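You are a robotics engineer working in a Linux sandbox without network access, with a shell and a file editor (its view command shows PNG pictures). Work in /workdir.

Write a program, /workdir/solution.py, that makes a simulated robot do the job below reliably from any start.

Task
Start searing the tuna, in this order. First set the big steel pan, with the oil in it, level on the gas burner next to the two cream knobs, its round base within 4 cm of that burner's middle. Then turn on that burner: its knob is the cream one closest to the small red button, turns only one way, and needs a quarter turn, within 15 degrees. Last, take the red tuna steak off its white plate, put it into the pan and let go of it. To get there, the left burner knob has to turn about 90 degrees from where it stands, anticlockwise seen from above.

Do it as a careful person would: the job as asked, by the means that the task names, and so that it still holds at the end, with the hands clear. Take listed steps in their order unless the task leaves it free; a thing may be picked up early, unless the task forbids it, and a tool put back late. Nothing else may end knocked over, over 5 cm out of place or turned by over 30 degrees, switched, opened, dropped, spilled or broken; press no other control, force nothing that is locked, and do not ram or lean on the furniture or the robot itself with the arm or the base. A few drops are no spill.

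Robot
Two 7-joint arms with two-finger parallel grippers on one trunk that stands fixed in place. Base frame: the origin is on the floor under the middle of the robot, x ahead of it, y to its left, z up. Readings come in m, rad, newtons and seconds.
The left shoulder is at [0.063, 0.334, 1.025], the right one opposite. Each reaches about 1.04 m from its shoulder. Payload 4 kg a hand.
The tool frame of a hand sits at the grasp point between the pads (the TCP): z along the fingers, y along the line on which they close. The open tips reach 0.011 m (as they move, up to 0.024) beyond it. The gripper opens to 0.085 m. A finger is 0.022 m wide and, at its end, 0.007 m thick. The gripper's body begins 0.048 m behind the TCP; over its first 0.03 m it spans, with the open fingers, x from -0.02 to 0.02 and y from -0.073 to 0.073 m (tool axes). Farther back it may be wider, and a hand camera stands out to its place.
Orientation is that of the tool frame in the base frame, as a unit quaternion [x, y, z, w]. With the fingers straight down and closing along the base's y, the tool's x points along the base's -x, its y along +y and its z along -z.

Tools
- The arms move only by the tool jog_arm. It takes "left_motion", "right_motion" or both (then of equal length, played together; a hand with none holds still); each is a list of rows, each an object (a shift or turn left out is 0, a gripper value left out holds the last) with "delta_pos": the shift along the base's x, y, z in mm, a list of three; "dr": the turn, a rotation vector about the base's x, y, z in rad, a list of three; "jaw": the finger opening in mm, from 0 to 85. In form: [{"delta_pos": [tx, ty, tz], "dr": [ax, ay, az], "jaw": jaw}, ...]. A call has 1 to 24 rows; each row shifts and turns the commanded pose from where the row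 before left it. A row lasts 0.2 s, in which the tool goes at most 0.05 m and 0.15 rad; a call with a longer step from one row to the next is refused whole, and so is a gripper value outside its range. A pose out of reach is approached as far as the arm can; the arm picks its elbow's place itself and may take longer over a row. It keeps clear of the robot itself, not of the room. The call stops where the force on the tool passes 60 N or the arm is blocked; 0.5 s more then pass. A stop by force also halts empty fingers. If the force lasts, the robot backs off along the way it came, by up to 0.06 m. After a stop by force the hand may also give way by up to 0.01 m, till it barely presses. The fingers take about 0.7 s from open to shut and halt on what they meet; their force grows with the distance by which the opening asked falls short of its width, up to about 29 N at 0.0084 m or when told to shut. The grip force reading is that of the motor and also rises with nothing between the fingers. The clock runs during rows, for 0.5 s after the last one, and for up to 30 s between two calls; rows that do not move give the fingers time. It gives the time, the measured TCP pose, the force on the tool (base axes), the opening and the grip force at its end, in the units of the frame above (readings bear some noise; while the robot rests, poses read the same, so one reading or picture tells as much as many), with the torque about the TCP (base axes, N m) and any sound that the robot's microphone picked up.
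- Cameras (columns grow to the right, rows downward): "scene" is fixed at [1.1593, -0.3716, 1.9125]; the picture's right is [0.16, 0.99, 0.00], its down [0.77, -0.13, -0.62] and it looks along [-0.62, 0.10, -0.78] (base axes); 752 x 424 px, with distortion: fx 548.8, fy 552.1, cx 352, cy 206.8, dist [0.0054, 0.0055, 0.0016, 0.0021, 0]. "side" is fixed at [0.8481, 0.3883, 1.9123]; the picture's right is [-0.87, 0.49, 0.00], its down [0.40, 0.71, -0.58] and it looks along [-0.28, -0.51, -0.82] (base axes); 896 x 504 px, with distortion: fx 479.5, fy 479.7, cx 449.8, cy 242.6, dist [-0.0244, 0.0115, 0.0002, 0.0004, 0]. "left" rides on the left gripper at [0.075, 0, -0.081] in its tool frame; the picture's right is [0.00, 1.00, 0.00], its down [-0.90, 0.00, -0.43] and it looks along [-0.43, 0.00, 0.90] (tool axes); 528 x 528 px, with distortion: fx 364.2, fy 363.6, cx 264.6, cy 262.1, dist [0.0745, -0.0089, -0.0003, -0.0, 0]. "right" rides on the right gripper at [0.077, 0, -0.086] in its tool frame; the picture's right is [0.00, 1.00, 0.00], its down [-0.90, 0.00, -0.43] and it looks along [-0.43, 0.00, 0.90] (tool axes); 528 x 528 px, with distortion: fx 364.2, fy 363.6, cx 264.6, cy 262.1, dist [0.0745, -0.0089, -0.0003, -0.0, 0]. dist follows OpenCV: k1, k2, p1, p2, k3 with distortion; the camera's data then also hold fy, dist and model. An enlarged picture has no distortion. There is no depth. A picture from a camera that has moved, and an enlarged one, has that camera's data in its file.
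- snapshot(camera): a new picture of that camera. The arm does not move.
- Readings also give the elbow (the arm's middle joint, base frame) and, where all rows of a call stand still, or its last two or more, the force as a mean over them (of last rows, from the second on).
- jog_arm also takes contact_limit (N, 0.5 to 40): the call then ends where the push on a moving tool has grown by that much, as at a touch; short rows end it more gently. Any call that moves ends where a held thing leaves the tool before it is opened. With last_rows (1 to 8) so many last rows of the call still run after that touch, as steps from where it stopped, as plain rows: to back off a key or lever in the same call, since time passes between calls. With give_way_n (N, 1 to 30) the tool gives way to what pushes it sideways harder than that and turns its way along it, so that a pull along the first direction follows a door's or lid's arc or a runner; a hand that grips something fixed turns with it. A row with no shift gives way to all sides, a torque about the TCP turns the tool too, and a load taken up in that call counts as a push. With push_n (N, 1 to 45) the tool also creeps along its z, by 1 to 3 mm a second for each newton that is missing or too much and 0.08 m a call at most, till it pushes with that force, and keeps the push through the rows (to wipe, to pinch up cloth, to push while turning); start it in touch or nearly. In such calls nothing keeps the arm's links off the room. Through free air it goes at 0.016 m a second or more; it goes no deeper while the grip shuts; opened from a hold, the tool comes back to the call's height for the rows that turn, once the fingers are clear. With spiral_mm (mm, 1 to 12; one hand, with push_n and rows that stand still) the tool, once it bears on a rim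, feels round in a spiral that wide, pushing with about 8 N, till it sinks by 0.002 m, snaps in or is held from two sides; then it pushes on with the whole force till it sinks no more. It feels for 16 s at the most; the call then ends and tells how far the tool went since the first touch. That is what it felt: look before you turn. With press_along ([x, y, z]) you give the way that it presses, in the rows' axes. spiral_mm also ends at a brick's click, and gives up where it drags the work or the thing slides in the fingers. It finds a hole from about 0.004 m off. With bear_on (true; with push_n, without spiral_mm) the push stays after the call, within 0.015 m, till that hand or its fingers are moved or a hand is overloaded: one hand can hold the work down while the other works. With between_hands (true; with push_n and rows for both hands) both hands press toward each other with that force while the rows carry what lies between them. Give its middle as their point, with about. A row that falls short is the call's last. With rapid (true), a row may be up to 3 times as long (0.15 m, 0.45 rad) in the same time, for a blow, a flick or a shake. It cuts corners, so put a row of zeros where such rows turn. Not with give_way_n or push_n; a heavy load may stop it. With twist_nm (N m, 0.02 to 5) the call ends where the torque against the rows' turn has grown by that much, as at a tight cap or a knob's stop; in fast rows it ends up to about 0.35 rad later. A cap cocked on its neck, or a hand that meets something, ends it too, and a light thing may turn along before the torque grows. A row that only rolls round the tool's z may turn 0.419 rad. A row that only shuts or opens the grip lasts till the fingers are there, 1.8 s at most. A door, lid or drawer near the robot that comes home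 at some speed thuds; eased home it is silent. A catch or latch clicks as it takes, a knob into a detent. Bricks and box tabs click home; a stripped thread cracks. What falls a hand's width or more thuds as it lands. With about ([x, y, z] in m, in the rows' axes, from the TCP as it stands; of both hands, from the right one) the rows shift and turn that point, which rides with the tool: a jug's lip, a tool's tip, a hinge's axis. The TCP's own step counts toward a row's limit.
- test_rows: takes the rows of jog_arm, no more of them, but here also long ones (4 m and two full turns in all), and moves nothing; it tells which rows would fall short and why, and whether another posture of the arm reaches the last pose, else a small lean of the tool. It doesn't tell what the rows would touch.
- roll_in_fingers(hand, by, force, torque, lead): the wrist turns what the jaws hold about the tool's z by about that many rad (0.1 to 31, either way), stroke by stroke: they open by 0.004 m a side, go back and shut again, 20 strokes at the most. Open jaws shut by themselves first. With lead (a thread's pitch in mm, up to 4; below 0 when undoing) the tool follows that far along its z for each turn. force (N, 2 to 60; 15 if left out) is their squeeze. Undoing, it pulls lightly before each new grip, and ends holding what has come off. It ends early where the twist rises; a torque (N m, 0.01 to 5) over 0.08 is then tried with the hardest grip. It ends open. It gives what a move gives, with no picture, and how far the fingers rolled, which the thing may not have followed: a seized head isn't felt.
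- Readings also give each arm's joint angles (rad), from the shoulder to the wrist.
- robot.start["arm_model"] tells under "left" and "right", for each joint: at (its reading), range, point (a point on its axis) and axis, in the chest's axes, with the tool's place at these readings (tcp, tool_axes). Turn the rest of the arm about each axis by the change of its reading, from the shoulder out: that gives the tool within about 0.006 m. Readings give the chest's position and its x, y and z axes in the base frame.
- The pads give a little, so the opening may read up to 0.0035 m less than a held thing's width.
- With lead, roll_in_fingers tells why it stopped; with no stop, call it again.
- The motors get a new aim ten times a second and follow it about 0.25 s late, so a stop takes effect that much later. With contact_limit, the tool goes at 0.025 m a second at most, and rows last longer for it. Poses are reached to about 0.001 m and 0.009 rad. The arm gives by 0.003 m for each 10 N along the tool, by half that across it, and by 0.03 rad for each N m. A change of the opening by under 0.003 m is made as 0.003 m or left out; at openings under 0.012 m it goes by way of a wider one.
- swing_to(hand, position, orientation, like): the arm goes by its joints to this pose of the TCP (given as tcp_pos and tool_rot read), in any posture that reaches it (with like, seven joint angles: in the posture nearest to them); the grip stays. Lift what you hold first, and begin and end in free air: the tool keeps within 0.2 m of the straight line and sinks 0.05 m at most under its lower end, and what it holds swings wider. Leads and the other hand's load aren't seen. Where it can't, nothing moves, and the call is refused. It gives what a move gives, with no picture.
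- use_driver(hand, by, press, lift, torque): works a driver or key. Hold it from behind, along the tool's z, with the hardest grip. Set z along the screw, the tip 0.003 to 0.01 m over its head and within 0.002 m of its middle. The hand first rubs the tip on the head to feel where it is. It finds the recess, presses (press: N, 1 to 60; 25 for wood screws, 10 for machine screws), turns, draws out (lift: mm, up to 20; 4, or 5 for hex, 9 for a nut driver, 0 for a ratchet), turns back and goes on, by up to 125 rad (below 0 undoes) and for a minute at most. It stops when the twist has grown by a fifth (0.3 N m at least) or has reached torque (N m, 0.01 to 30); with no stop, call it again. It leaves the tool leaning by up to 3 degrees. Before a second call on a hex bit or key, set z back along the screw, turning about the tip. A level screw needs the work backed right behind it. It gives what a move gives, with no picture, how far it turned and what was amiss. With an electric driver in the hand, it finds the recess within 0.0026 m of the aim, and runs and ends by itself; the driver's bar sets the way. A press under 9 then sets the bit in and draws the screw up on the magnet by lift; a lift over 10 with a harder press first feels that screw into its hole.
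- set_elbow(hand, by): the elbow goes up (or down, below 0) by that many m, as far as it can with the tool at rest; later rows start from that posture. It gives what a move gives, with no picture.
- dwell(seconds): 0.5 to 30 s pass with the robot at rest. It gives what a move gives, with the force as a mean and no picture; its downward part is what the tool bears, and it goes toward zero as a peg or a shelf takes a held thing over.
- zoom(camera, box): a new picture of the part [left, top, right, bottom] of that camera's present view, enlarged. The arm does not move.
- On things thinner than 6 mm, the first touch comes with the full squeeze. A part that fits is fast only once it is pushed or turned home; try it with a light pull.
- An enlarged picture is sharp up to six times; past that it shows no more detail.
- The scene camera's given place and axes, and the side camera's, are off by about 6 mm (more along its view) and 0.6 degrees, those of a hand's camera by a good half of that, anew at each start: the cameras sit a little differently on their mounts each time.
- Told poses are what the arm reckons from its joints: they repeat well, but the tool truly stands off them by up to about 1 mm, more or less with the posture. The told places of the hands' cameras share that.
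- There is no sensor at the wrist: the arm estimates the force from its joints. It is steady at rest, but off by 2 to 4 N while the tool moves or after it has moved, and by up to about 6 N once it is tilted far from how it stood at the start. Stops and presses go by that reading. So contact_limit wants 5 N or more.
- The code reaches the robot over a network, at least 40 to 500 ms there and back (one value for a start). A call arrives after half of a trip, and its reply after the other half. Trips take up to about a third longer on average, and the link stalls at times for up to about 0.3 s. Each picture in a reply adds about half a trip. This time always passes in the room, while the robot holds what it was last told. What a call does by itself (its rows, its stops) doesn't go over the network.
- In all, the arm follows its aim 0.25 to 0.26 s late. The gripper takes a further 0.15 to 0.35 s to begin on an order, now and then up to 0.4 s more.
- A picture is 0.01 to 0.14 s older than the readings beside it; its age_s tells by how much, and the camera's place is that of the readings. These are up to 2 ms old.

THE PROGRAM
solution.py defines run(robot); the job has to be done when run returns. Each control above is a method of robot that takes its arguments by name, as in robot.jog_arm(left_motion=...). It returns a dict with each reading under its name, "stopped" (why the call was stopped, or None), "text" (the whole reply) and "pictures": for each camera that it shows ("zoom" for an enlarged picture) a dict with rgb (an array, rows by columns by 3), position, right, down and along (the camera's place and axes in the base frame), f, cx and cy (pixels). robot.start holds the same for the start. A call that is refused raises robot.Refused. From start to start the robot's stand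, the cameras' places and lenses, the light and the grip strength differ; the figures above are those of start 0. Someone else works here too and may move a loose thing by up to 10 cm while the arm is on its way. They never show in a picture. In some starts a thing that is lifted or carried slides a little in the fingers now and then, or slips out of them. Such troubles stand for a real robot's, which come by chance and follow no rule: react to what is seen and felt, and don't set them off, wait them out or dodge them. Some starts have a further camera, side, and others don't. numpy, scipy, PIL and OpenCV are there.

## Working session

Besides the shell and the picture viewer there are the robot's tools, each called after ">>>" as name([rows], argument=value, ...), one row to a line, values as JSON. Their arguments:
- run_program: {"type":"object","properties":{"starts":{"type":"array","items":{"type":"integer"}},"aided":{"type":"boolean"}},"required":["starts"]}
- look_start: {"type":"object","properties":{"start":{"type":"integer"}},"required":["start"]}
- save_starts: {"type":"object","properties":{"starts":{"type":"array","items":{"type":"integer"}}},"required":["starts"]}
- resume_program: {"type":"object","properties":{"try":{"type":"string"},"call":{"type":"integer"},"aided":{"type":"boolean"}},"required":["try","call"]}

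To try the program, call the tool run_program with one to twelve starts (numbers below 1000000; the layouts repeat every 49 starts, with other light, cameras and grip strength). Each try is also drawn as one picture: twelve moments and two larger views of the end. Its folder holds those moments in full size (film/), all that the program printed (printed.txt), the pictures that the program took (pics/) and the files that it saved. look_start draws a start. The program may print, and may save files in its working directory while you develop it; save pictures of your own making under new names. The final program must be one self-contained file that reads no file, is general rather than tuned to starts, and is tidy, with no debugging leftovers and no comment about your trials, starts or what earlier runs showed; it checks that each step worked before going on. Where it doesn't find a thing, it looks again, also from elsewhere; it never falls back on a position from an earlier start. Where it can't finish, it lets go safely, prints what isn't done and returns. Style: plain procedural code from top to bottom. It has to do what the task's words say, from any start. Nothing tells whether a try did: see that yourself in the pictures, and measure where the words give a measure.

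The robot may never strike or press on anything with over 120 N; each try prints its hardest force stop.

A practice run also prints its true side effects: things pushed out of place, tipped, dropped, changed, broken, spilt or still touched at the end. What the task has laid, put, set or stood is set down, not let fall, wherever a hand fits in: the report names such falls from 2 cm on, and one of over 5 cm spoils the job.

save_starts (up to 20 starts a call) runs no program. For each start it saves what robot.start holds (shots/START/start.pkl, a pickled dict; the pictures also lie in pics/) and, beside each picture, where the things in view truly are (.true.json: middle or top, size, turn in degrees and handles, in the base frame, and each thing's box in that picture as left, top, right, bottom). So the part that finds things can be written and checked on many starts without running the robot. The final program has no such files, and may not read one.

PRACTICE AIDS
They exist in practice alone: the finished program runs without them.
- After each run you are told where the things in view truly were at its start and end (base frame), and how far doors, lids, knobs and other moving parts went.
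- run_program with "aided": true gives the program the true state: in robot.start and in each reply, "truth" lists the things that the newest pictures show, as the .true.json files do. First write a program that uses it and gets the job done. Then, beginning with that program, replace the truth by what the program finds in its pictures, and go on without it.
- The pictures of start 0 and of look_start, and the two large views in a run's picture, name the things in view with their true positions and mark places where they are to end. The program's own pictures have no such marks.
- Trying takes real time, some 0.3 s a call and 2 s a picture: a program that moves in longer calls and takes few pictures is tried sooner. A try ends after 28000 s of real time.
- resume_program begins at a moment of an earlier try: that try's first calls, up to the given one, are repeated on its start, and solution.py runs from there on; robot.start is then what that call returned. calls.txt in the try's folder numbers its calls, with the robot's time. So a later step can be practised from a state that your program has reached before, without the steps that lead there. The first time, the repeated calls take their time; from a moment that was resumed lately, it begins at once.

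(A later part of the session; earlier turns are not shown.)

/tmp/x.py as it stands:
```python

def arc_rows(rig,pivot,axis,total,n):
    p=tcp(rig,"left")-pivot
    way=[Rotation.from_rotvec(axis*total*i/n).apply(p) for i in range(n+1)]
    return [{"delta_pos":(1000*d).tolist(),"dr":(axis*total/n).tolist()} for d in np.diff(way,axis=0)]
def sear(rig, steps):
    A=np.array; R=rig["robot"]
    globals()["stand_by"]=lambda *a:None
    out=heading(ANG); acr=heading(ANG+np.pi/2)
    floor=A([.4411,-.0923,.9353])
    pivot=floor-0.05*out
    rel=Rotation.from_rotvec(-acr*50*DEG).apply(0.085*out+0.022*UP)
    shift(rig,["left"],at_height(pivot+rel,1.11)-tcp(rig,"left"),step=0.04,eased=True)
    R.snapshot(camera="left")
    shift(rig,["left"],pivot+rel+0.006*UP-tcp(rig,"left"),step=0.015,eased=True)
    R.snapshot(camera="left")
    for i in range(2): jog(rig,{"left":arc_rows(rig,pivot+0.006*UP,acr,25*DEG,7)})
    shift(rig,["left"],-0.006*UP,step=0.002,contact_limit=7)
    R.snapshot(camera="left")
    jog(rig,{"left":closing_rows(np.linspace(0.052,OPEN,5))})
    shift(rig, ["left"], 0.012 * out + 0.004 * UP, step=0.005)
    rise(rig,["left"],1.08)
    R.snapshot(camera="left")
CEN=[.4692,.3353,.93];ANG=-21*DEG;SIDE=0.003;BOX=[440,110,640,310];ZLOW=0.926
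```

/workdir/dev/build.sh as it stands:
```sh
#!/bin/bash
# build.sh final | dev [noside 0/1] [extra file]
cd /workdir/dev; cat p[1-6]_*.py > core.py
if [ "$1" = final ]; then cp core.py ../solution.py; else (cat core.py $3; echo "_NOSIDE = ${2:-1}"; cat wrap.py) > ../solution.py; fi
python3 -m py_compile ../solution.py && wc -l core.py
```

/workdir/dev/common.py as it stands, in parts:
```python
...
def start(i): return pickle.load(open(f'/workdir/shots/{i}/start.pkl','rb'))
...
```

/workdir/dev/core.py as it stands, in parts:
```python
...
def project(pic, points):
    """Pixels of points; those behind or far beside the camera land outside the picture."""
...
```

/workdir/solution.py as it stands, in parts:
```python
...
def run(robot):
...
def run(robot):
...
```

View /workdir/runs/018_start100/film.png

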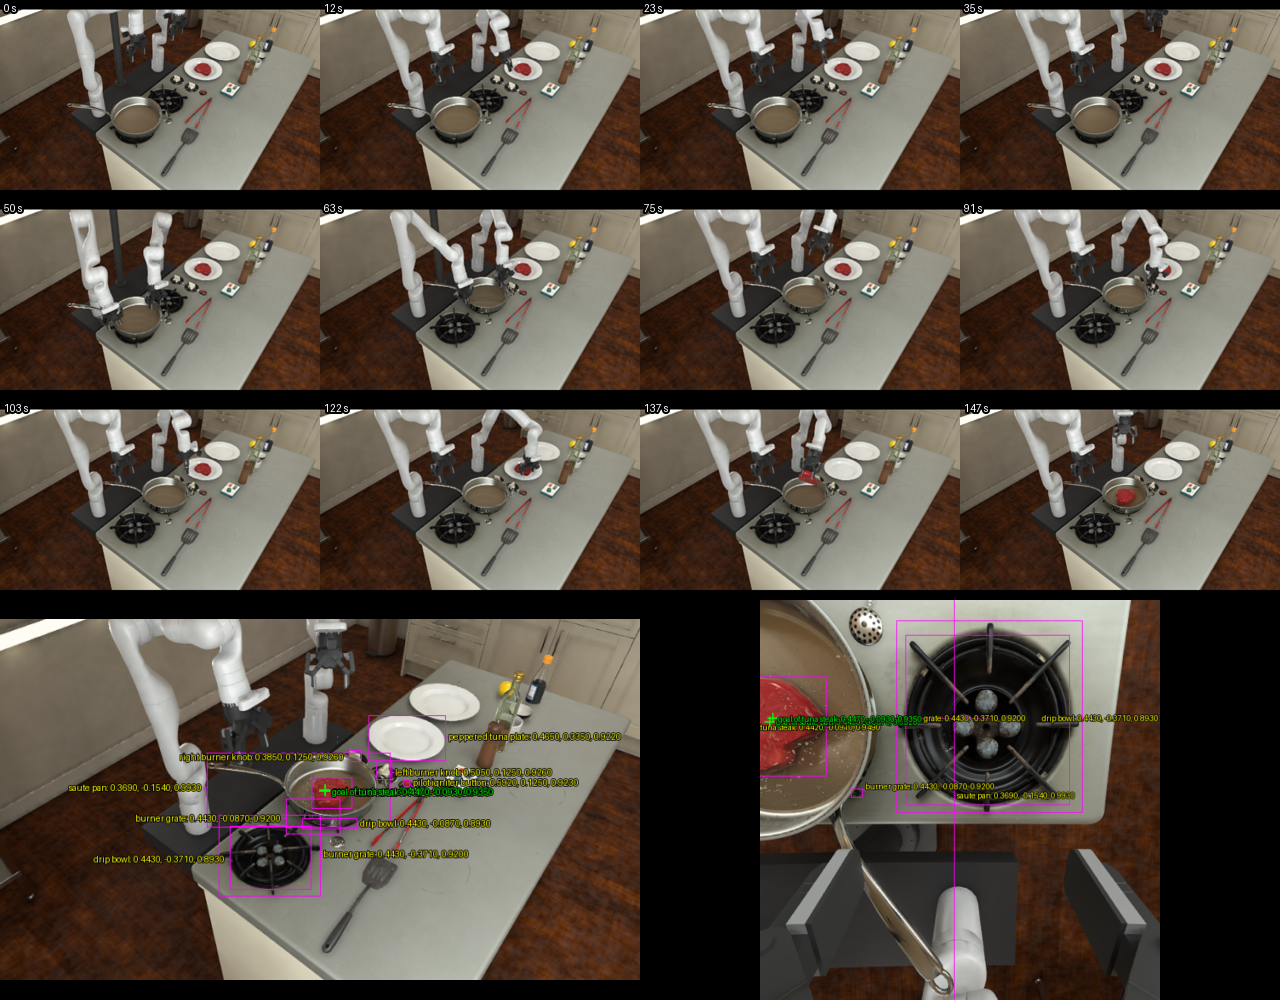

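```bash
cd /workdir/runs; python3 -c "
from PIL import Image
import glob
a=Image.open('018_start100/film/11_147s.png'); print(a.size)
b=Image.open('018_start100/pics/102_left.png'); 
c=Image.open(sorted(glob.glob('018_start106/pics/*_left.png'))[-1])
W=Image.new('RGB',(1600,800)); W.paste(b.resize((800,800),Image.LANCZOS),(0,0)); W.paste(c.resize((800,800),Image.LANCZOS),(800,0)); W.save('/tmp/a.png')
"; tail -8 018_start100/calls.txt | cut -c1-300; tail -5 018_start106/calls.txt | cut -c1-300; for d in 018_*; do echo $d; grep "carry_steak<\|shift<carry_steak\|^[0-9]* move<look" $d/log.txt | tail -3 | cut -c1-120; done; grep -ril "spil" --include=*.txt . | head
```

```text
(640, 400)
74 131.9 s jog_arm
75 132.2 s snapshot
76 136.6 s jog_arm
77 136.9 s snapshot
78 139.5 s jog_arm
79 144.5 s jog_arm
80 146.7 s jog_arm
81 146.9 s snapshot
76 117.7 s snapshot
77 120.0 s jog_arm
78 124.8 s jog_arm
79 126.5 s jog_arm
80 126.6 s snapshot
018_start100
78 shift<carry_steak t140 | l [0.4427,-0.0759,1.0254] F[-0.1,2.8,-2.5] q[-0.1,0.4,-0.7,1.9,-1.0,0.4,1.6] w0.0541 g9.7
79 carry_steak<put_steak_in_pan t144 | l [0.4502,-0.103,1.0663] F[-1.0,0.8,1.1] q[0.7,0.5,-0.1,1.2,-0.1,1.3,0.5] w0.0853
80 move<look t147 | l [0.3351,0.0354,1.228] F[0.7,0.5,1.7] q[0.7,-0.3,-0.1,1.7,-0.1,1.0,0.1] w0.0853 g0.0
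018_start101
78 shift<carry_steak t138 | l [0.5418,-0.0749,1.024] F[-0.5,-3.8,-2.3] q[0.2,0.5,-0.3,1.7,-1.0,0.6,1.6] w0.0536 g11.8
79 carry_steak<put_steak_in_pan t143 | l [0.5492,-0.1019,1.0674] F[1.2,-3.5,-2.2] q[0.7,0.7,0.1,0.8,-0.3,1.4,0.7] w0.085
80 move<look t145 | l [0.4216,0.0209,1.2275] F[0.5,-5.0,1.3] q[0.9,-0.1,0.2,1.6,0.0,0.9,-0.0] w0.0853 g0.1
018_start102
77 shift<carry_steak t120 | l [0.4872,-0.0238,1.0274] F[-2.7,-1.5,-1.2] q[-0.1,0.4,-0.5,1.9,-1.0,0.6,1.7] w0.0532 g10.6
78 carry_steak<put_steak_in_pan t125 | l [0.4947,-0.052,1.0677] F[-1.2,-1.7,0.4] q[0.6,0.5,-0.0,1.2,-0.2,1.3,0.7] w0.085
79 move<look t127 | l [0.3704,0.0702,1.2295] F[-1.9,-3.2,0.2] q[0.7,-0.3,-0.0,1.7,-0.0,1.0,0.0] w0.0851 g0.0
018_start103
77 shift<carry_steak t124 | l [0.4856,-0.0723,1.025] F[-1.0,0.9,-2.9] q[-0.0,0.5,-0.6,1.8,-0.9,0.4,1.6] w0.0544 g9.9
78 carry_steak<put_steak_in_pan t129 | l [0.4928,-0.0999,1.0671] F[-0.9,1.0,-1.3] q[0.7,0.6,-0.0,1.0,-0.1,1.3,0.6] w0.08
79 move<look t131 | l [0.3762,0.0275,1.2288] F[-1.6,0.9,-0.9] q[0.7,-0.2,-0.0,1.7,-0.0,1.0,0.0] w0.0851 g0.0
018_start104
78 shift<carry_steak t150 | l [0.5366,-0.1241,1.0269] F[1.2,-2.5,-2.0] q[0.3,0.5,-0.3,1.6,-0.9,0.5,1.5] w0.0548 g9.9
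79 carry_steak<put_steak_in_pan t155 | l [0.5437,-0.1525,1.0683] F[0.6,-2.7,-1.2] q[0.8,0.8,0.1,0.6,-0.3,1.6,0.6] w0.084
80 move<look t157 | l [0.4244,-0.0228,1.2291] F[1.7,-1.7,1.4] q[1.0,-0.0,0.2,1.5,0.0,0.9,0.0] w0.0848 g0.1
018_start105
78 shift<carry_steak t126 | l [0.44,-0.0257,1.0264] F[-0.8,0.3,-0.3] q[-0.2,0.4,-0.8,2.0,-1.0,0.4,1.7] w0.0547 g9.4
79 carry_steak<put_steak_in_pan t132 | l [0.4474,-0.0536,1.0671] F[1.0,-0.3,-0.5] q[0.6,0.4,-0.2,1.3,-0.1,1.2,0.6] w0.08
80 move<look t133 | l [0.3268,0.0765,1.2269] F[-0.3,-1.0,0.8] q[0.6,-0.3,-0.1,1.8,-0.1,1.0,0.1] w0.0851 g0.0
018_start106
77 shift<carry_steak t120 | l [0.4384,-0.0735,1.0265] F[0.8,3.6,-2.3] q[-0.1,0.4,-0.7,2.0,-1.0,0.4,1.6] w0.0536 g10.5
78 carry_steak<put_steak_in_pan t125 | l [0.4461,-0.1007,1.0678] F[1.1,1.2,-0.9] q[0.7,0.5,-0.1,1.2,-0.1,1.2,0.6] w0.085
79 move<look t126 | l [0.3347,0.0342,1.2279] F[2.5,2.5,-0.8] q[0.7,-0.3,-0.1,1.7,-0.1,1.0,0.1] w0.0852 g0.0
018_start107
78 shift<carry_steak t142 | l [0.5407,-0.076,1.0271] F[0.3,1.3,-2.9] q[0.1,0.5,-0.4,1.7,-0.9,0.6,1.6] w0.0541 g9.3
79 carry_steak<put_steak_in_pan t148 | l [0.5477,-0.1033,1.0672] F[0.3,-0.5,-2.0] q[0.7,0.7,0.1,0.8,-0.3,1.5,0.7] w0.085
80 move<look t150 | l [0.4207,0.0193,1.2296] F[2.4,-0.4,-0.6] q[0.9,-0.1,0.2,1.6,0.0,0.9,-0.0] w0.0851 g0.1
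018_start108
78 shift<carry_steak t124 | l [0.4882,-0.0268,1.0275] F[1.5,-1.4,-0.7] q[-0.1,0.4,-0.5,1.9,-1.0,0.6,1.7] w0.0536 g10.2
79 carry_steak<put_steak_in_pan t130 | l [0.496,-0.0562,1.0672] F[0.9,-1.6,0.1] q[0.6,0.5,-0.0,1.1,-0.2,1.3,0.7] w0.0851
80 move<look t132 | l [0.3679,0.0697,1.2277] F[1.7,-1.2,-0.2] q[0.7,-0.3,0.0,1.7,-0.0,1.0,0.0] w0.0851 g0.0
018_start109
77 shift<carry_steak t122 | l [0.4884,-0.0763,1.0274] F[1.3,0.3,-2.3] q[0.1,0.4,-0.5,1.8,-0.9,0.5,1.6] w0.0549 g9.7
78 carry_steak<put_steak_in_pan t126 | l [0.4957,-0.104,1.0688] F[-1.0,0.0,-0.7] q[0.7,0.6,0.0,1.0,-0.2,1.3,0.6] w0.0848
79 move<look t128 | l [0.3771,0.0271,1.229] F[-0.2,-1.3,-1.0] q[0.8,-0.2,0.0,1.7,-0.0,1.0,0.0] w0.0848 g0.1
018_start110
77 shift<carry_steak t140 | l [0.5395,-0.1277,1.0263] F[-0.3,-1.4,-3.0] q[0.2,0.6,-0.4,1.6,-0.8,0.5,1.4] w0.0541 g9.6
78 carry_steak<put_steak_in_pan t145 | l [0.5469,-0.1554,1.0668] F[1.0,-0.5,-1.5] q[0.7,0.8,0.1,0.6,-0.2,1.5,0.6] w0.084
79 move<look t148 | l [0.4283,-0.0233,1.2299] F[1.3,-2.0,0.5] q[1.0,-0.0,0.2,1.5,-0.0,0.9,0.0] w0.0848 g0.0
018_start111
78 shift<carry_steak t129 | l [0.4398,-0.0242,1.0274] F[-0.3,0.3,-1.4] q[-0.3,0.4,-0.8,2.0,-1.0,0.5,1.7] w0.0543 g9.9
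79 carry_steak<put_steak_in_pan t134 | l [0.447,-0.0524,1.0675] F[0.8,0.0,-1.0] q[0.6,0.4,-0.2,1.3,-0.1,1.2,0.6] w0.0853
80 move<look t136 | l [0.3266,0.0781,1.2283] F[0.9,0.9,0.3] q[0.5,-0.4,-0.1,1.8,-0.1,1.0,0.2] w0.0853 g0.1
```

View /tmp/a.png

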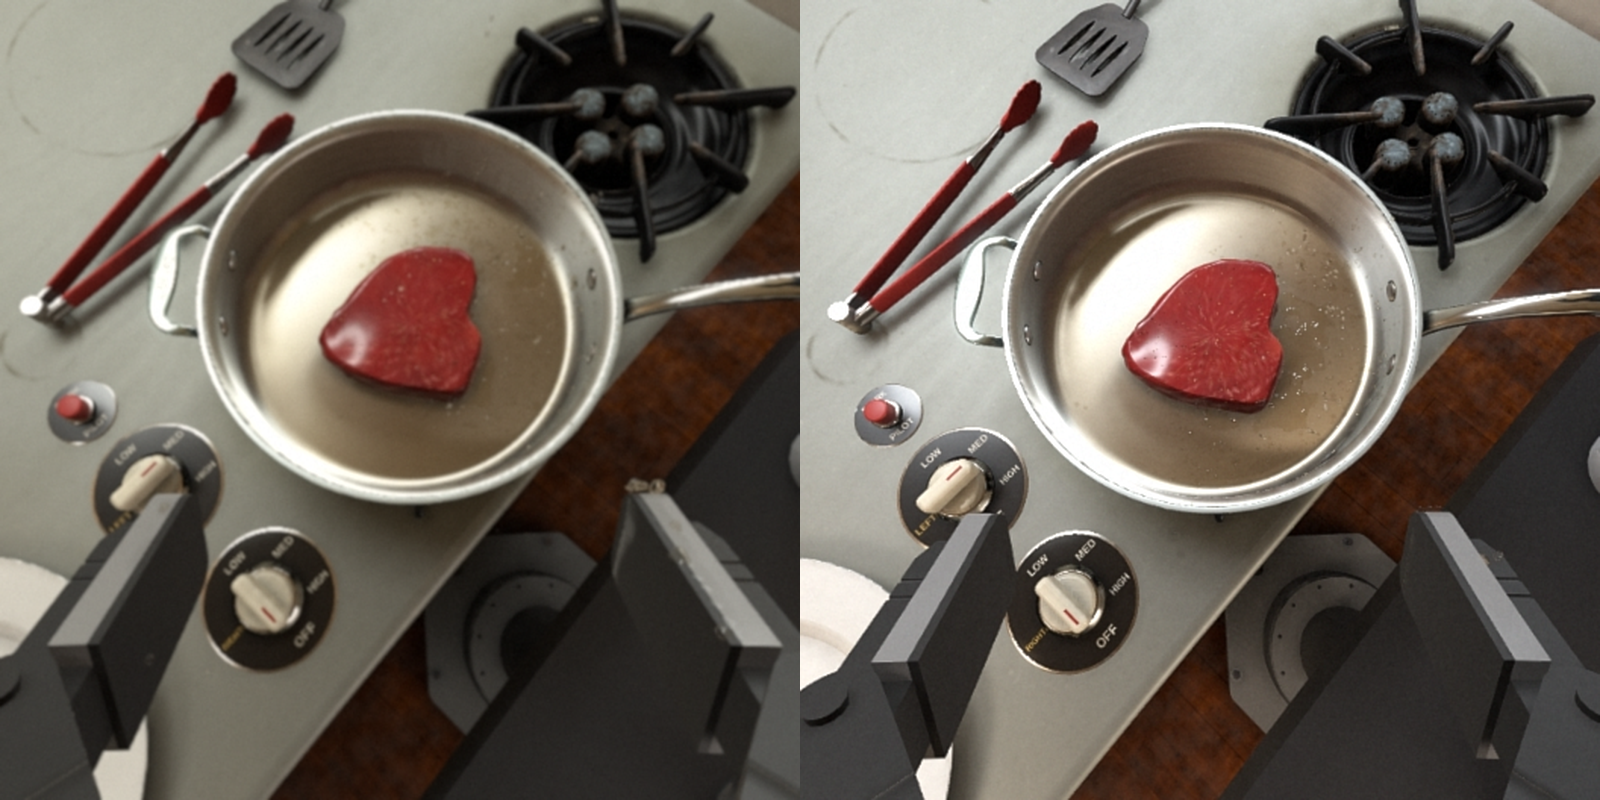

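```bash
cd /workdir/runs; python3 -c "
from PIL import Image, ImageDraw
import glob
W=Image.new('RGB',(1600,1320))
for i,d in enumerate(sorted(glob.glob('018_*'))):
    b=Image.open(sorted(glob.glob(d+'/pics/*_left.png'))[-1])
    l=b.crop((0,300,160,500)).resize((264,330),Image.LANCZOS); r=b.crop((368,300,528,500)).resize((264,330),Image.LANCZOS)
    x,y=(i%3)*533,(i//3)*330
    W.paste(l,(x,y)); W.paste(r,(x+264,y)); ImageDraw.Draw(W).text((x+5,y+5),d,fill=(255,255,0))
W.save('/tmp/a.png')
"
```

```text
(no output)
```

View /tmp/a.png

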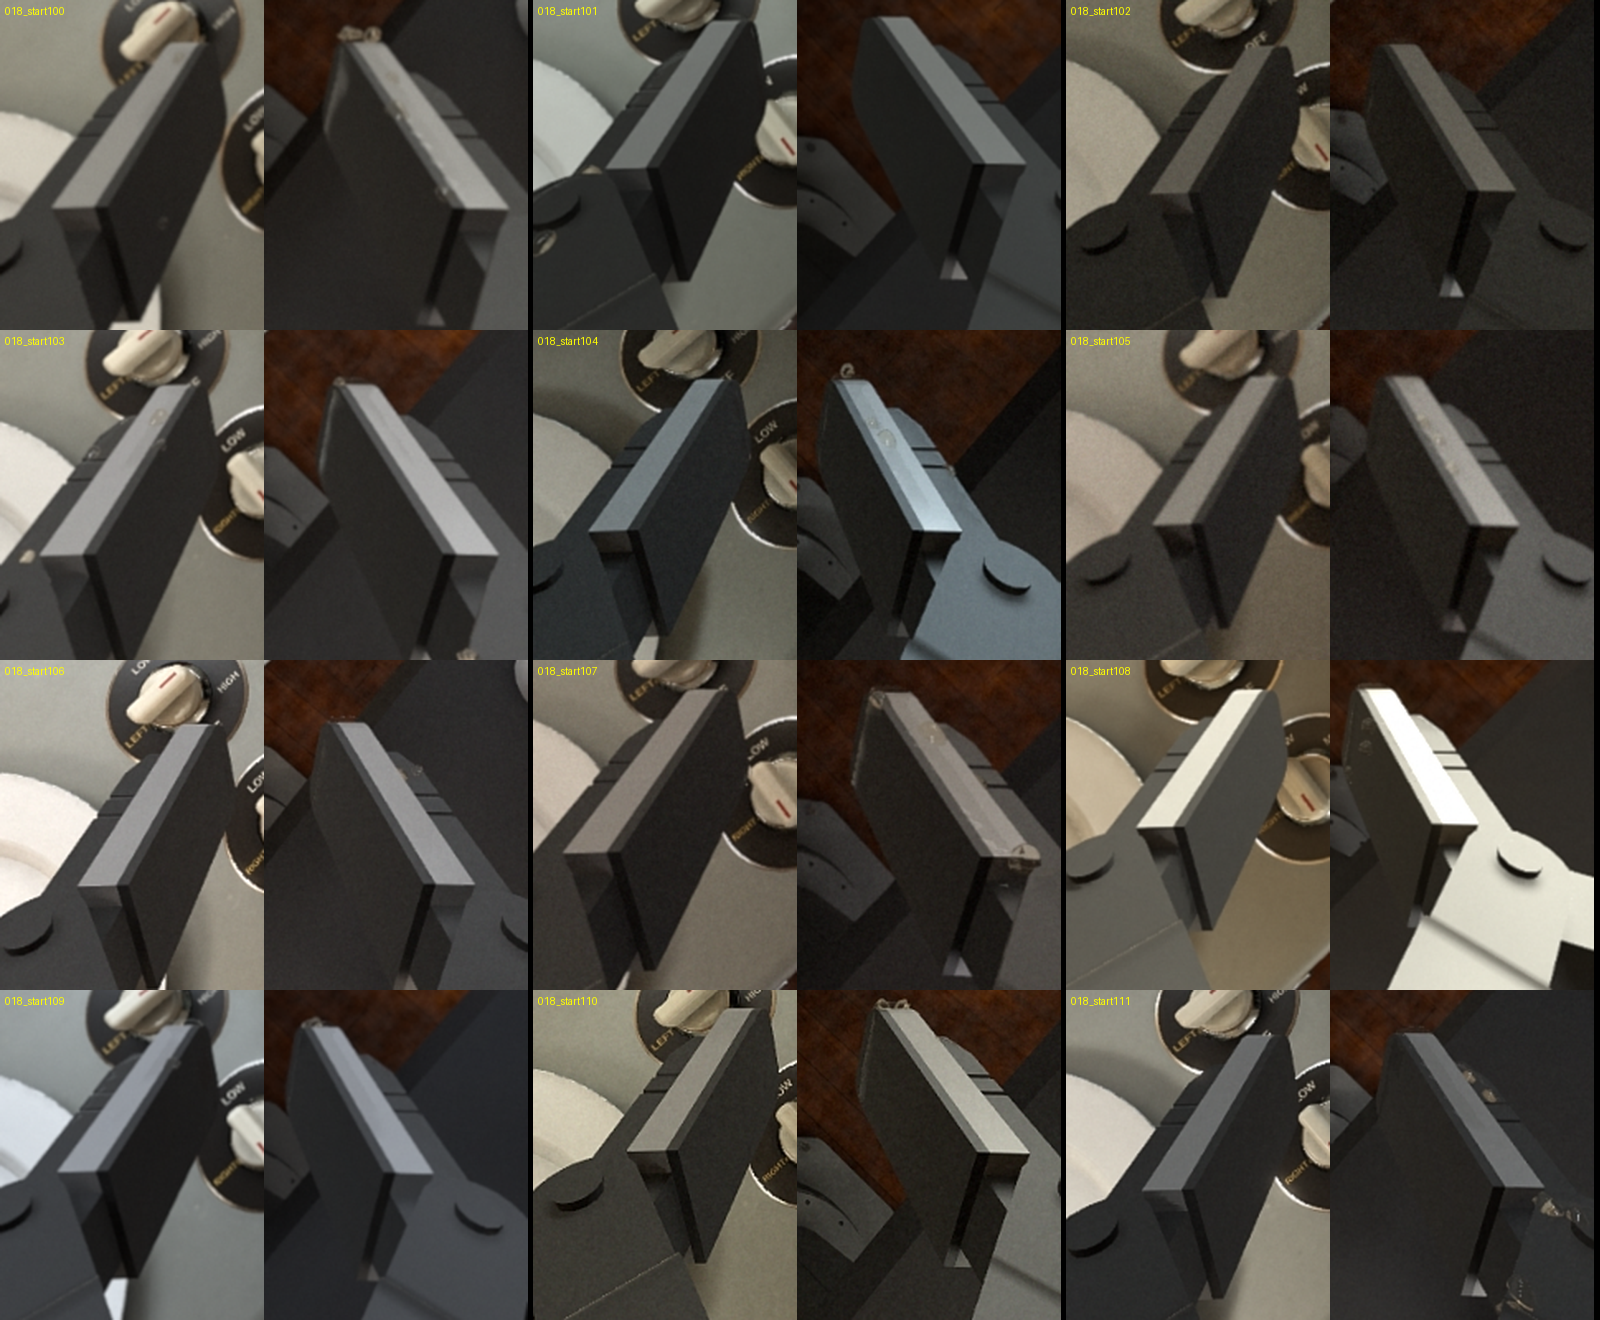

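```bash
cd /workdir/runs; python3 -c "
import pickle, json
L=pickle.load(open('016_start5/log.pkl','rb'))
r=L[-1][2]
print(r.keys())
t=r['truth']
print(json.dumps(t,default=str)[:3500])
print(L[-2][2]['text'])
"; ls; ls 010_start*/ 010_start*/pics | tail -40
```

```text
dict_keys(['stopped', 'text', 'taken', 'truth', 'pictures'])
[{"name": "saute pan", "centre": [0.417, -0.154, 0.993], "size": [0.55, 0.28, 0.123], "yaw": -141.0, "tilt": 0, "foot_top_z": [0.932, 1.055], "handles": [[0.284, -0.262, 1.038]]}, {"name": "left burner", "top": [0.493, -0.087, 0.932], "size": [0.18, 0.18], "yaw": -90.0}, {"name": "left burner knob", "centre": [0.555, 0.125, 0.926], "handles": [[0.555, 0.125, 0.937]], "moves": "turns", "axis": [0.0, 0.0, 1.0], "pivot": [0.555, 0.125, 0.914], "now": 90.1, "shut_open": [0.0, 180.0]}, {"name": "tuna steak", "centre": [0.488, -0.086, 0.949], "corners": [[0.538, -0.108, 0.941], [0.509, -0.023, 0.946], [0.423, -0.069, 0.946], [0.494, -0.157, 0.946]], "top_z": 0.965}, {"name": "saute pan", "top": [0.493, -0.092, 0.935], "size": [0.164, 0.164], "yaw": -89.0}, {"name": "right burner knob", "centre": [0.435, 0.125, 0.926], "handles": [[0.435, 0.125, 0.937]], "moves": "turns", "axis": [0.0, 0.0, 1.0], "pivot": [0.435, 0.125, 0.914], "now": 0.0, "shut_open": [0.0, 180.0]}, {"name": "burner grate", "centre": [0.493, -0.371, 0.92], "size": [0.242, 0.242, 0.024], "yaw": -90.0, "tilt": 0, "foot_top_z": [0.908, 0.932]}, {"name": "burner grate", "centre": [0.493, -0.087, 0.92], "size": [0.242, 0.242, 0.024], "yaw": -89.0, "tilt": 0, "foot_top_z": [0.908, 0.932]}, {"name": "drip bowl", "centre": [0.493, -0.371, 0.893], "size": [0.228, 0.228, 0.025], "yaw": -90.0, "tilt": 0, "foot_top_z": [0.881, 0.906]}, {"name": "drip bowl", "centre": [0.493, -0.087, 0.893], "size":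 [0.228, 0.228, 0.025], "yaw": -90.0, "tilt": 0, "foot_top_z": [0.881, 0.906]}, {"name": "pilot igniter button", "centre": [0.642, 0.125, 0.923], "moves": "slides", "axis": [0.0, 0.0, -1.0], "now": -0.0, "shut_open": [0.0, 0.005]}]
t: 141.0
left_tcp_pos: [0.3775, 0.0265, 1.2262]
left_tool_rot: [0.869, -0.355, 0.318, 0.133]
left_contact_force: [1.7, -0.9, -1.7]
left_moment: [-0.27, -0.06, -0.03]
left_gripper_width: 0.0851
left_grasp_force: 0.2
left_joint angles: [0.956, -0.185, 0.166, 1.677, 0.033, 0.942, -0.016]
left_elbow: [0.0201, 0.3951, 1.4393]
right_tcp_pos: [0.3635, -0.3335, 1.2149]
right_tool_rot: [0.992, -0.003, 0.125, -0.001]
right_contact_force: [0.5, 0.5, 0.9]
right_moment: [-0.09, 0.28, 0.02]
right_gripper_width: 0.0851
right_grasp_force: 0.1
right_joint angles: [0.335, -0.204, 0.255, 1.518, 0.07, 1.567, -0.079]
right_elbow: [-0.0173, -0.363, 1.4368]
left joints allow a turn about the tool's z of: [4.014, -3.142]
chest position: [-0.0002, -0.0001, 1.0246]
chest axes: [[1.0, 0.0, 0.0], [0.0, 1.0, 0.0], [0.0, 0.0, 1.0]]
004_start0
005_start0
006_start0
007_start0
008_start0
009_start0
010_start2
011_start2
012_start2
013_start2
014_start2
015_start0
015_start1
015_start3
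015_start4
016_start10
016_start11
016_start12
016_start5
016_start6
016_start7
016_start8
016_start9
017_start13
017_start14
017_start15
017_start16
017_start17
017_start18
018_start100
018_start101
018_start102
018_start103
018_start104
018_start105
018_start106
018_start107
018_start108
018_start109
018_start110
018_start111
247_left.json
247_left.png
249_left.json
249_left.png
253_left.json
253_left.png
255_left.json
255_left.png
258_left.json
258_left.png
265_left.json
265_left.png
267_left.json
267_left.png
271_left.json
271_left.png
273_left.json
273_left.png
277_left.json
277_left.png
283_left.json
283_left.png
285_left.json
285_left.png
292_left.json
292_left.png
295_left.json
295_left.png
305_left.json
305_left.png
308_scene.json
308_scene.png
310_left.json
310_left.png
312_left.json
312_left.png
314_left.json
314_left.png
316_left.json
316_left.png
```

```bash
cd /workdir/dev; cat xp.sh; cat > mk_replay.py <<'E'
import pickle,sys
L=pickle.load(open('/workdir/runs/018_start100/log.pkl','rb'))
calls=[(n,k) for n,k,r in L[77:]]
open('/workdir/solution.py','w').write("CALLS=%r\ndef run(robot):\n    print(robot.start['t'], robot.start['left_tcp_pos'])\n    for n,k in CALLS:\n        r=getattr(robot,n)(**k)\n        print(n, r.get('t'), r.get('left_tcp_pos'))\n"%calls)
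import numpy as np
p=np.array(L[78][2]['left_tcp_pos'])
for row in L[79][1]['left_motion']:
    p=p+np.array(row.get('delta_pos',[0,0,0]))/1000; print(p.round(4),row.get('jaw'))
E
python3 mk_replay.py
```

```text
#!/bin/bash
# xp.sh file "params"
cd /workdir/dev; (cat $1; echo "CEN=[.4692,.3353,.93];ANG=-21*DEG;SIDE=0.003;BOX=[440,110,640,310];ZLOW=0.926"; echo "$2") > /tmp/x.py; ./build.sh dev 1 /tmp/x.py
[ 0.4442 -0.0813  1.0216] None
[ 0.4456 -0.0866  1.0175] None
[ 0.4469 -0.0916  1.0129] None
[ 0.4482 -0.0963  1.008 ] None
[ 0.4494 -0.1007  1.0027] None
[ 0.4505 -0.1048  0.9972] None
[ 0.4515 -0.1086  0.9913] None
[ 0.4524 -0.112   0.9851] None
[ 0.4532 -0.1151  0.9787] None
[ 0.4539 -0.1177  0.9721] None
[ 0.4545 -0.12    0.9653] None
[ 0.455  -0.1218  0.9584] None
[ 0.455  -0.1218  0.9584] None
[ 0.455  -0.1218  0.9584] 85.0
[ 0.4576 -0.1315  0.9624] None
[ 0.4576 -0.1315  0.9884] None
[ 0.4563 -0.1266  1.0144] None
[ 0.4532 -0.115   1.0404] None
[ 0.4501 -0.1035  1.0664] None
```

>>> resume_program(try="018_start100", call=76, aided=true)

```text
start 100: the program ran to its end; ended at 147 s after 5 calls; force stops 0; side effects: none; picture: runs/019_start100/film.png
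truly, at the start (base frame, m): saute pan middle [0.357, -0.406, 0.993], turned -142.0 degrees; left burner top [0.443, -0.087, 0.932], turned -90.0 degrees; left burner knob middle [0.505, 0.125, 0.926], turned to 0.0 degrees (shut 0.0, open 180.0); tuna steak middle [0.471, 0.335, 0.928]; saute pan top [0.435, -0.345, 0.935], turned -90.0 degrees; right burner knob middle [0.385, 0.125, 0.926], turned to 0.0 degrees (shut 0.0, open 180.0); burner grate middle [0.443, -0.087, 0.92], turned -89.0 degrees; drip bowl middle [0.443, -0.087, 0.893], turned -90.0 degrees; burner grate middle [0.443, -0.371, 0.92], turned -90.0 degrees; pilot igniter button middle [0.592, 0.125, 0.923], slid to -0.0 (shut 0.0, open 0.005); peppered tuna plate middle [0.465, 0.335, 0.922], turned -70.0 degrees; drip bowl middle [0.443, -0.371, 0.893], turned -90.0 degrees
truly, at the end (base frame, m): saute pan middle [0.369, -0.154, 0.993], turned -142.0 degrees; left burner top [0.443, -0.087, 0.932], turned -90.0 degrees; left burner knob middle [0.505, 0.125, 0.926], turned to 90.2 degrees (shut 0.0, open 180.0); tuna steak middle [0.442, -0.091, 0.949]; saute pan top [0.447, -0.093, 0.935], turned -90.0 degrees; burner grate middle [0.443, -0.371, 0.92], turned -90.0 degrees; right burner knob middle [0.385, 0.125, 0.926], turned to 0.0 degrees (shut 0.0, open 180.0); drip bowl middle [0.443, -0.371, 0.893], turned -90.0 degrees; burner grate middle [0.443, -0.087, 0.92], turned -89.0 degrees; drip bowl middle [0.443, -0.087, 0.893], turned -90.0 degrees; pilot igniter button middle [0.592, 0.125, 0.923], slid to -0.0 (shut 0.0, open 0.005); peppered tuna plate middle [0.465, 0.335, 0.922], turned -70.0 degrees
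truly, parts that move: left burner knob turns from 0 (shut) to 180 (open) degrees: 0 at the start, 0 to 90.2 on the way, 90.2 at the end; right burner knob turns from 0 (shut) to 180 (open) degrees: 0 at the start, 0 to 0 on the way, 0 at the end; pilot igniter button slides from 0 (shut) to 5 (open) mm: -0 at the start, -0 to -0 on the way, -0 at the end; timer dial turns from 0 (shut) to 240 (open) degrees: 0 at the start, 0 to 0 on the way, 0 at the end; timer start button slides from 0 (shut) to 2 (open) mm: -0 at the start, -0 to -0 on the way, -0 at the end; top island drawer slides from 0 (shut) to 475 (open) mm: 0 at the start, 0 to 0 on the way, 0 at the end; second island drawer slides from 0 (shut) to 475 (open) mm: 0 at the start, 0 to 0 on the way, 0 at the end
136.6 [0.4435, -0.0757, 1.1091]
snapshot None None
jog_arm 139.3 [0.4428, -0.0754, 1.0254]
jog_arm 144.3 [0.4506, -0.1022, 1.0664]
jog_arm 146.5 [0.3351, 0.0347, 1.2281]
snapshot None None
```

```bash
cd /workdir/runs; python3 -c "
from PIL import Image, ImageDraw
import glob
fs=sorted(glob.glob('010_start2/pics/*_left.png'))[-6:]
print(fs)
W=Image.new('RGB',(1584,1056))
for i,f in enumerate(fs):
    W.paste(Image.open(f),((i%3)*528,(i//3)*528))
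W.save('/tmp/a.png')
"; tail -25 010_start2/calls.txt | tr '\n' ';'
```

```text
['010_start2/pics/295_left.png', '010_start2/pics/305_left.png', '010_start2/pics/310_left.png', '010_start2/pics/312_left.png', '010_start2/pics/314_left.png', '010_start2/pics/316_left.png']
252 416.3 s snapshot;253 418.5 s jog_arm;254 423.6 s jog_arm;255 423.9 s snapshot;256 426.2 s jog_arm;257 428.8 s jog_arm;258 431.0 s jog_arm;259 433.7 s jog_arm;260 435.2 s jog_arm;261 436.3 s jog_arm;262 438.1 s jog_arm;263 441.2 s jog_arm;264 441.4 s snapshot;265 442.8 s jog_arm;266 445.5 s jog_arm;267 445.7 s snapshot;268 449.6 s jog_arm;269 449.9 s snapshot;270 452.2 s jog_arm;271 452.4 s snapshot;272 455.5 s jog_arm;273 455.7 s snapshot;274 459.9 s jog_arm;275 460.2 s snapshot;276 463.8 s jog_arm;
```

View /tmp/a.png

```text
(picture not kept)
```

```bash
cd /workdir/dev; cat > mk_x.py <<'E'
import pickle,sys,numpy as np
sys.path.insert(0,'.')
from core import project
L=pickle.load(open('/workdir/runs/018_start100/log.pkl','rb'))
side=L[0][2]['pictures']['side']; scene=L[0][2]['pictures']['scene']
def box(p,h):
    u,v=project(p,np.array([.447,-.092,.97])); return [int(u-h),int(v-h),int(u+h),int(v+h)]
Z=[('zoom',dict(camera='side',box=box(side,75)))]
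rows=L[79][1]['left_motion']
J=lambda a,b:[('jog_arm',dict(left_motion=rows[a:b]))]
calls=[L[78][:2]]+Z+J(0,4)+Z+J(4,8)+Z+J(8,12)+Z+J(13,15)+Z+J(15,19)+Z+[L[80][:2],L[81][:2]]
open('/workdir/solution.py','w').write("CALLS=%r\ndef run(robot):\n    for n,k in CALLS:\n        r=getattr(robot,n)(**k)\n        if n=='jog_arm': print(r.get('t'), r.get('left_tcp_pos'), r['left_contact_force'], r['left_grasp_force'])\n"%calls)
E
python3 mk_x.py
```

```text
(no output)
```

>>> resume_program(try="018_start100", call=76, aided=true)

```text
start 100: the program ran to its end; ended at 152 s after 14 calls; force stops 0; side effects: none; picture: runs/020_start100/film.png
truly, at the start (base frame, m): saute pan middle [0.357, -0.406, 0.993], turned -142.0 degrees; left burner top [0.443, -0.087, 0.932], turned -90.0 degrees; left burner knob middle [0.505, 0.125, 0.926], turned to 0.0 degrees (shut 0.0, open 180.0); tuna steak middle [0.471, 0.335, 0.928]; saute pan top [0.435, -0.345, 0.935], turned -90.0 degrees; right burner knob middle [0.385, 0.125, 0.926], turned to 0.0 degrees (shut 0.0, open 180.0); burner grate middle [0.443, -0.087, 0.92], turned -89.0 degrees; drip bowl middle [0.443, -0.087, 0.893], turned -90.0 degrees; burner grate middle [0.443, -0.371, 0.92], turned -90.0 degrees; pilot igniter button middle [0.592, 0.125, 0.923], slid to -0.0 (shut 0.0, open 0.005); peppered tuna plate middle [0.465, 0.335, 0.922], turned -70.0 degrees; drip bowl middle [0.443, -0.371, 0.893], turned -90.0 degrees
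truly, at the end (base frame, m): saute pan middle [0.369, -0.154, 0.993], turned -142.0 degrees; left burner top [0.443, -0.087, 0.932], turned -90.0 degrees; left burner knob middle [0.505, 0.125, 0.926], turned to 90.2 degrees (shut 0.0, open 180.0); tuna steak middle [0.442, -0.091, 0.949]; saute pan top [0.447, -0.093, 0.935], turned -90.0 degrees; burner grate middle [0.443, -0.371, 0.92], turned -90.0 degrees; right burner knob middle [0.385, 0.125, 0.926], turned to 0.0 degrees (shut 0.0, open 180.0); drip bowl middle [0.443, -0.371, 0.893], turned -90.0 degrees; burner grate middle [0.443, -0.087, 0.92], turned -89.0 degrees; drip bowl middle [0.443, -0.087, 0.893], turned -90.0 degrees; pilot igniter button middle [0.592, 0.125, 0.923], slid to -0.0 (shut 0.0, open 0.005); peppered tuna plate middle [0.465, 0.335, 0.922], turned -70.0 degrees
truly, parts that move: left burner knob turns from 0 (shut) to 180 (open) degrees: 0 at the start, 0 to 90.2 on the way, 90.2 at the end; right burner knob turns from 0 (shut) to 180 (open) degrees: 0 at the start, 0 to 0 on the way, 0 at the end; pilot igniter button slides from 0 (shut) to 5 (open) mm: -0 at the start, -0 to -0 on the way, -0 at the end; timer dial turns from 0 (shut) to 240 (open) degrees: 0 at the start, 0 to 0 on the way, 0 at the end
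139.0 [0.443, -0.0757, 1.0256] [0.2, 1.6, -1.6] 10.3
141.1 [0.4485, -0.0958, 1.0087] [-0.3, 1.5, -0.2] 9.9
143.0 [0.4529, -0.1116, 0.985] [0.7, 0.3, -0.5] 10.2
145.0 [0.455, -0.1208, 0.9595] [1.2, 1.0, 1.5] 11.0
147.2 [0.4578, -0.1307, 0.9628] [-0.2, 1.1, 0.3] 0.0
149.1 [0.4497, -0.1024, 1.0668] [0.1, 0.1, -0.7] 0.1
151.7 [0.3359, 0.035, 1.2279] [0.4, 0.7, 1.9] 0.1
```

```bash
cd /workdir/runs; cat > ../dev/zm.py <<'E'
from PIL import Image, ImageDraw
import glob,sys
fs=sorted(glob.glob('/workdir/runs/%s_*/pics/*zoom*.png'%sys.argv[1]))
print(len(fs))
W=Image.new('RGB',(1800,600*((len(fs)+2)//3)))
for i,f in enumerate(fs):
    W.paste(Image.open(f).resize((600,600),Image.LANCZOS),((i%3)*600,(i//3)*600))
W.save('/tmp/a.png')
E
ls 020_start100/pics; python3 ../dev/zm.py 020
```

```text
099_zoom.json
099_zoom.png
102_zoom.json
102_zoom.png
104_zoom.json
104_zoom.png
106_zoom.json
106_zoom.png
109_zoom.json
109_zoom.png
111_zoom.json
111_zoom.png
113_left.json
113_left.png
6
```

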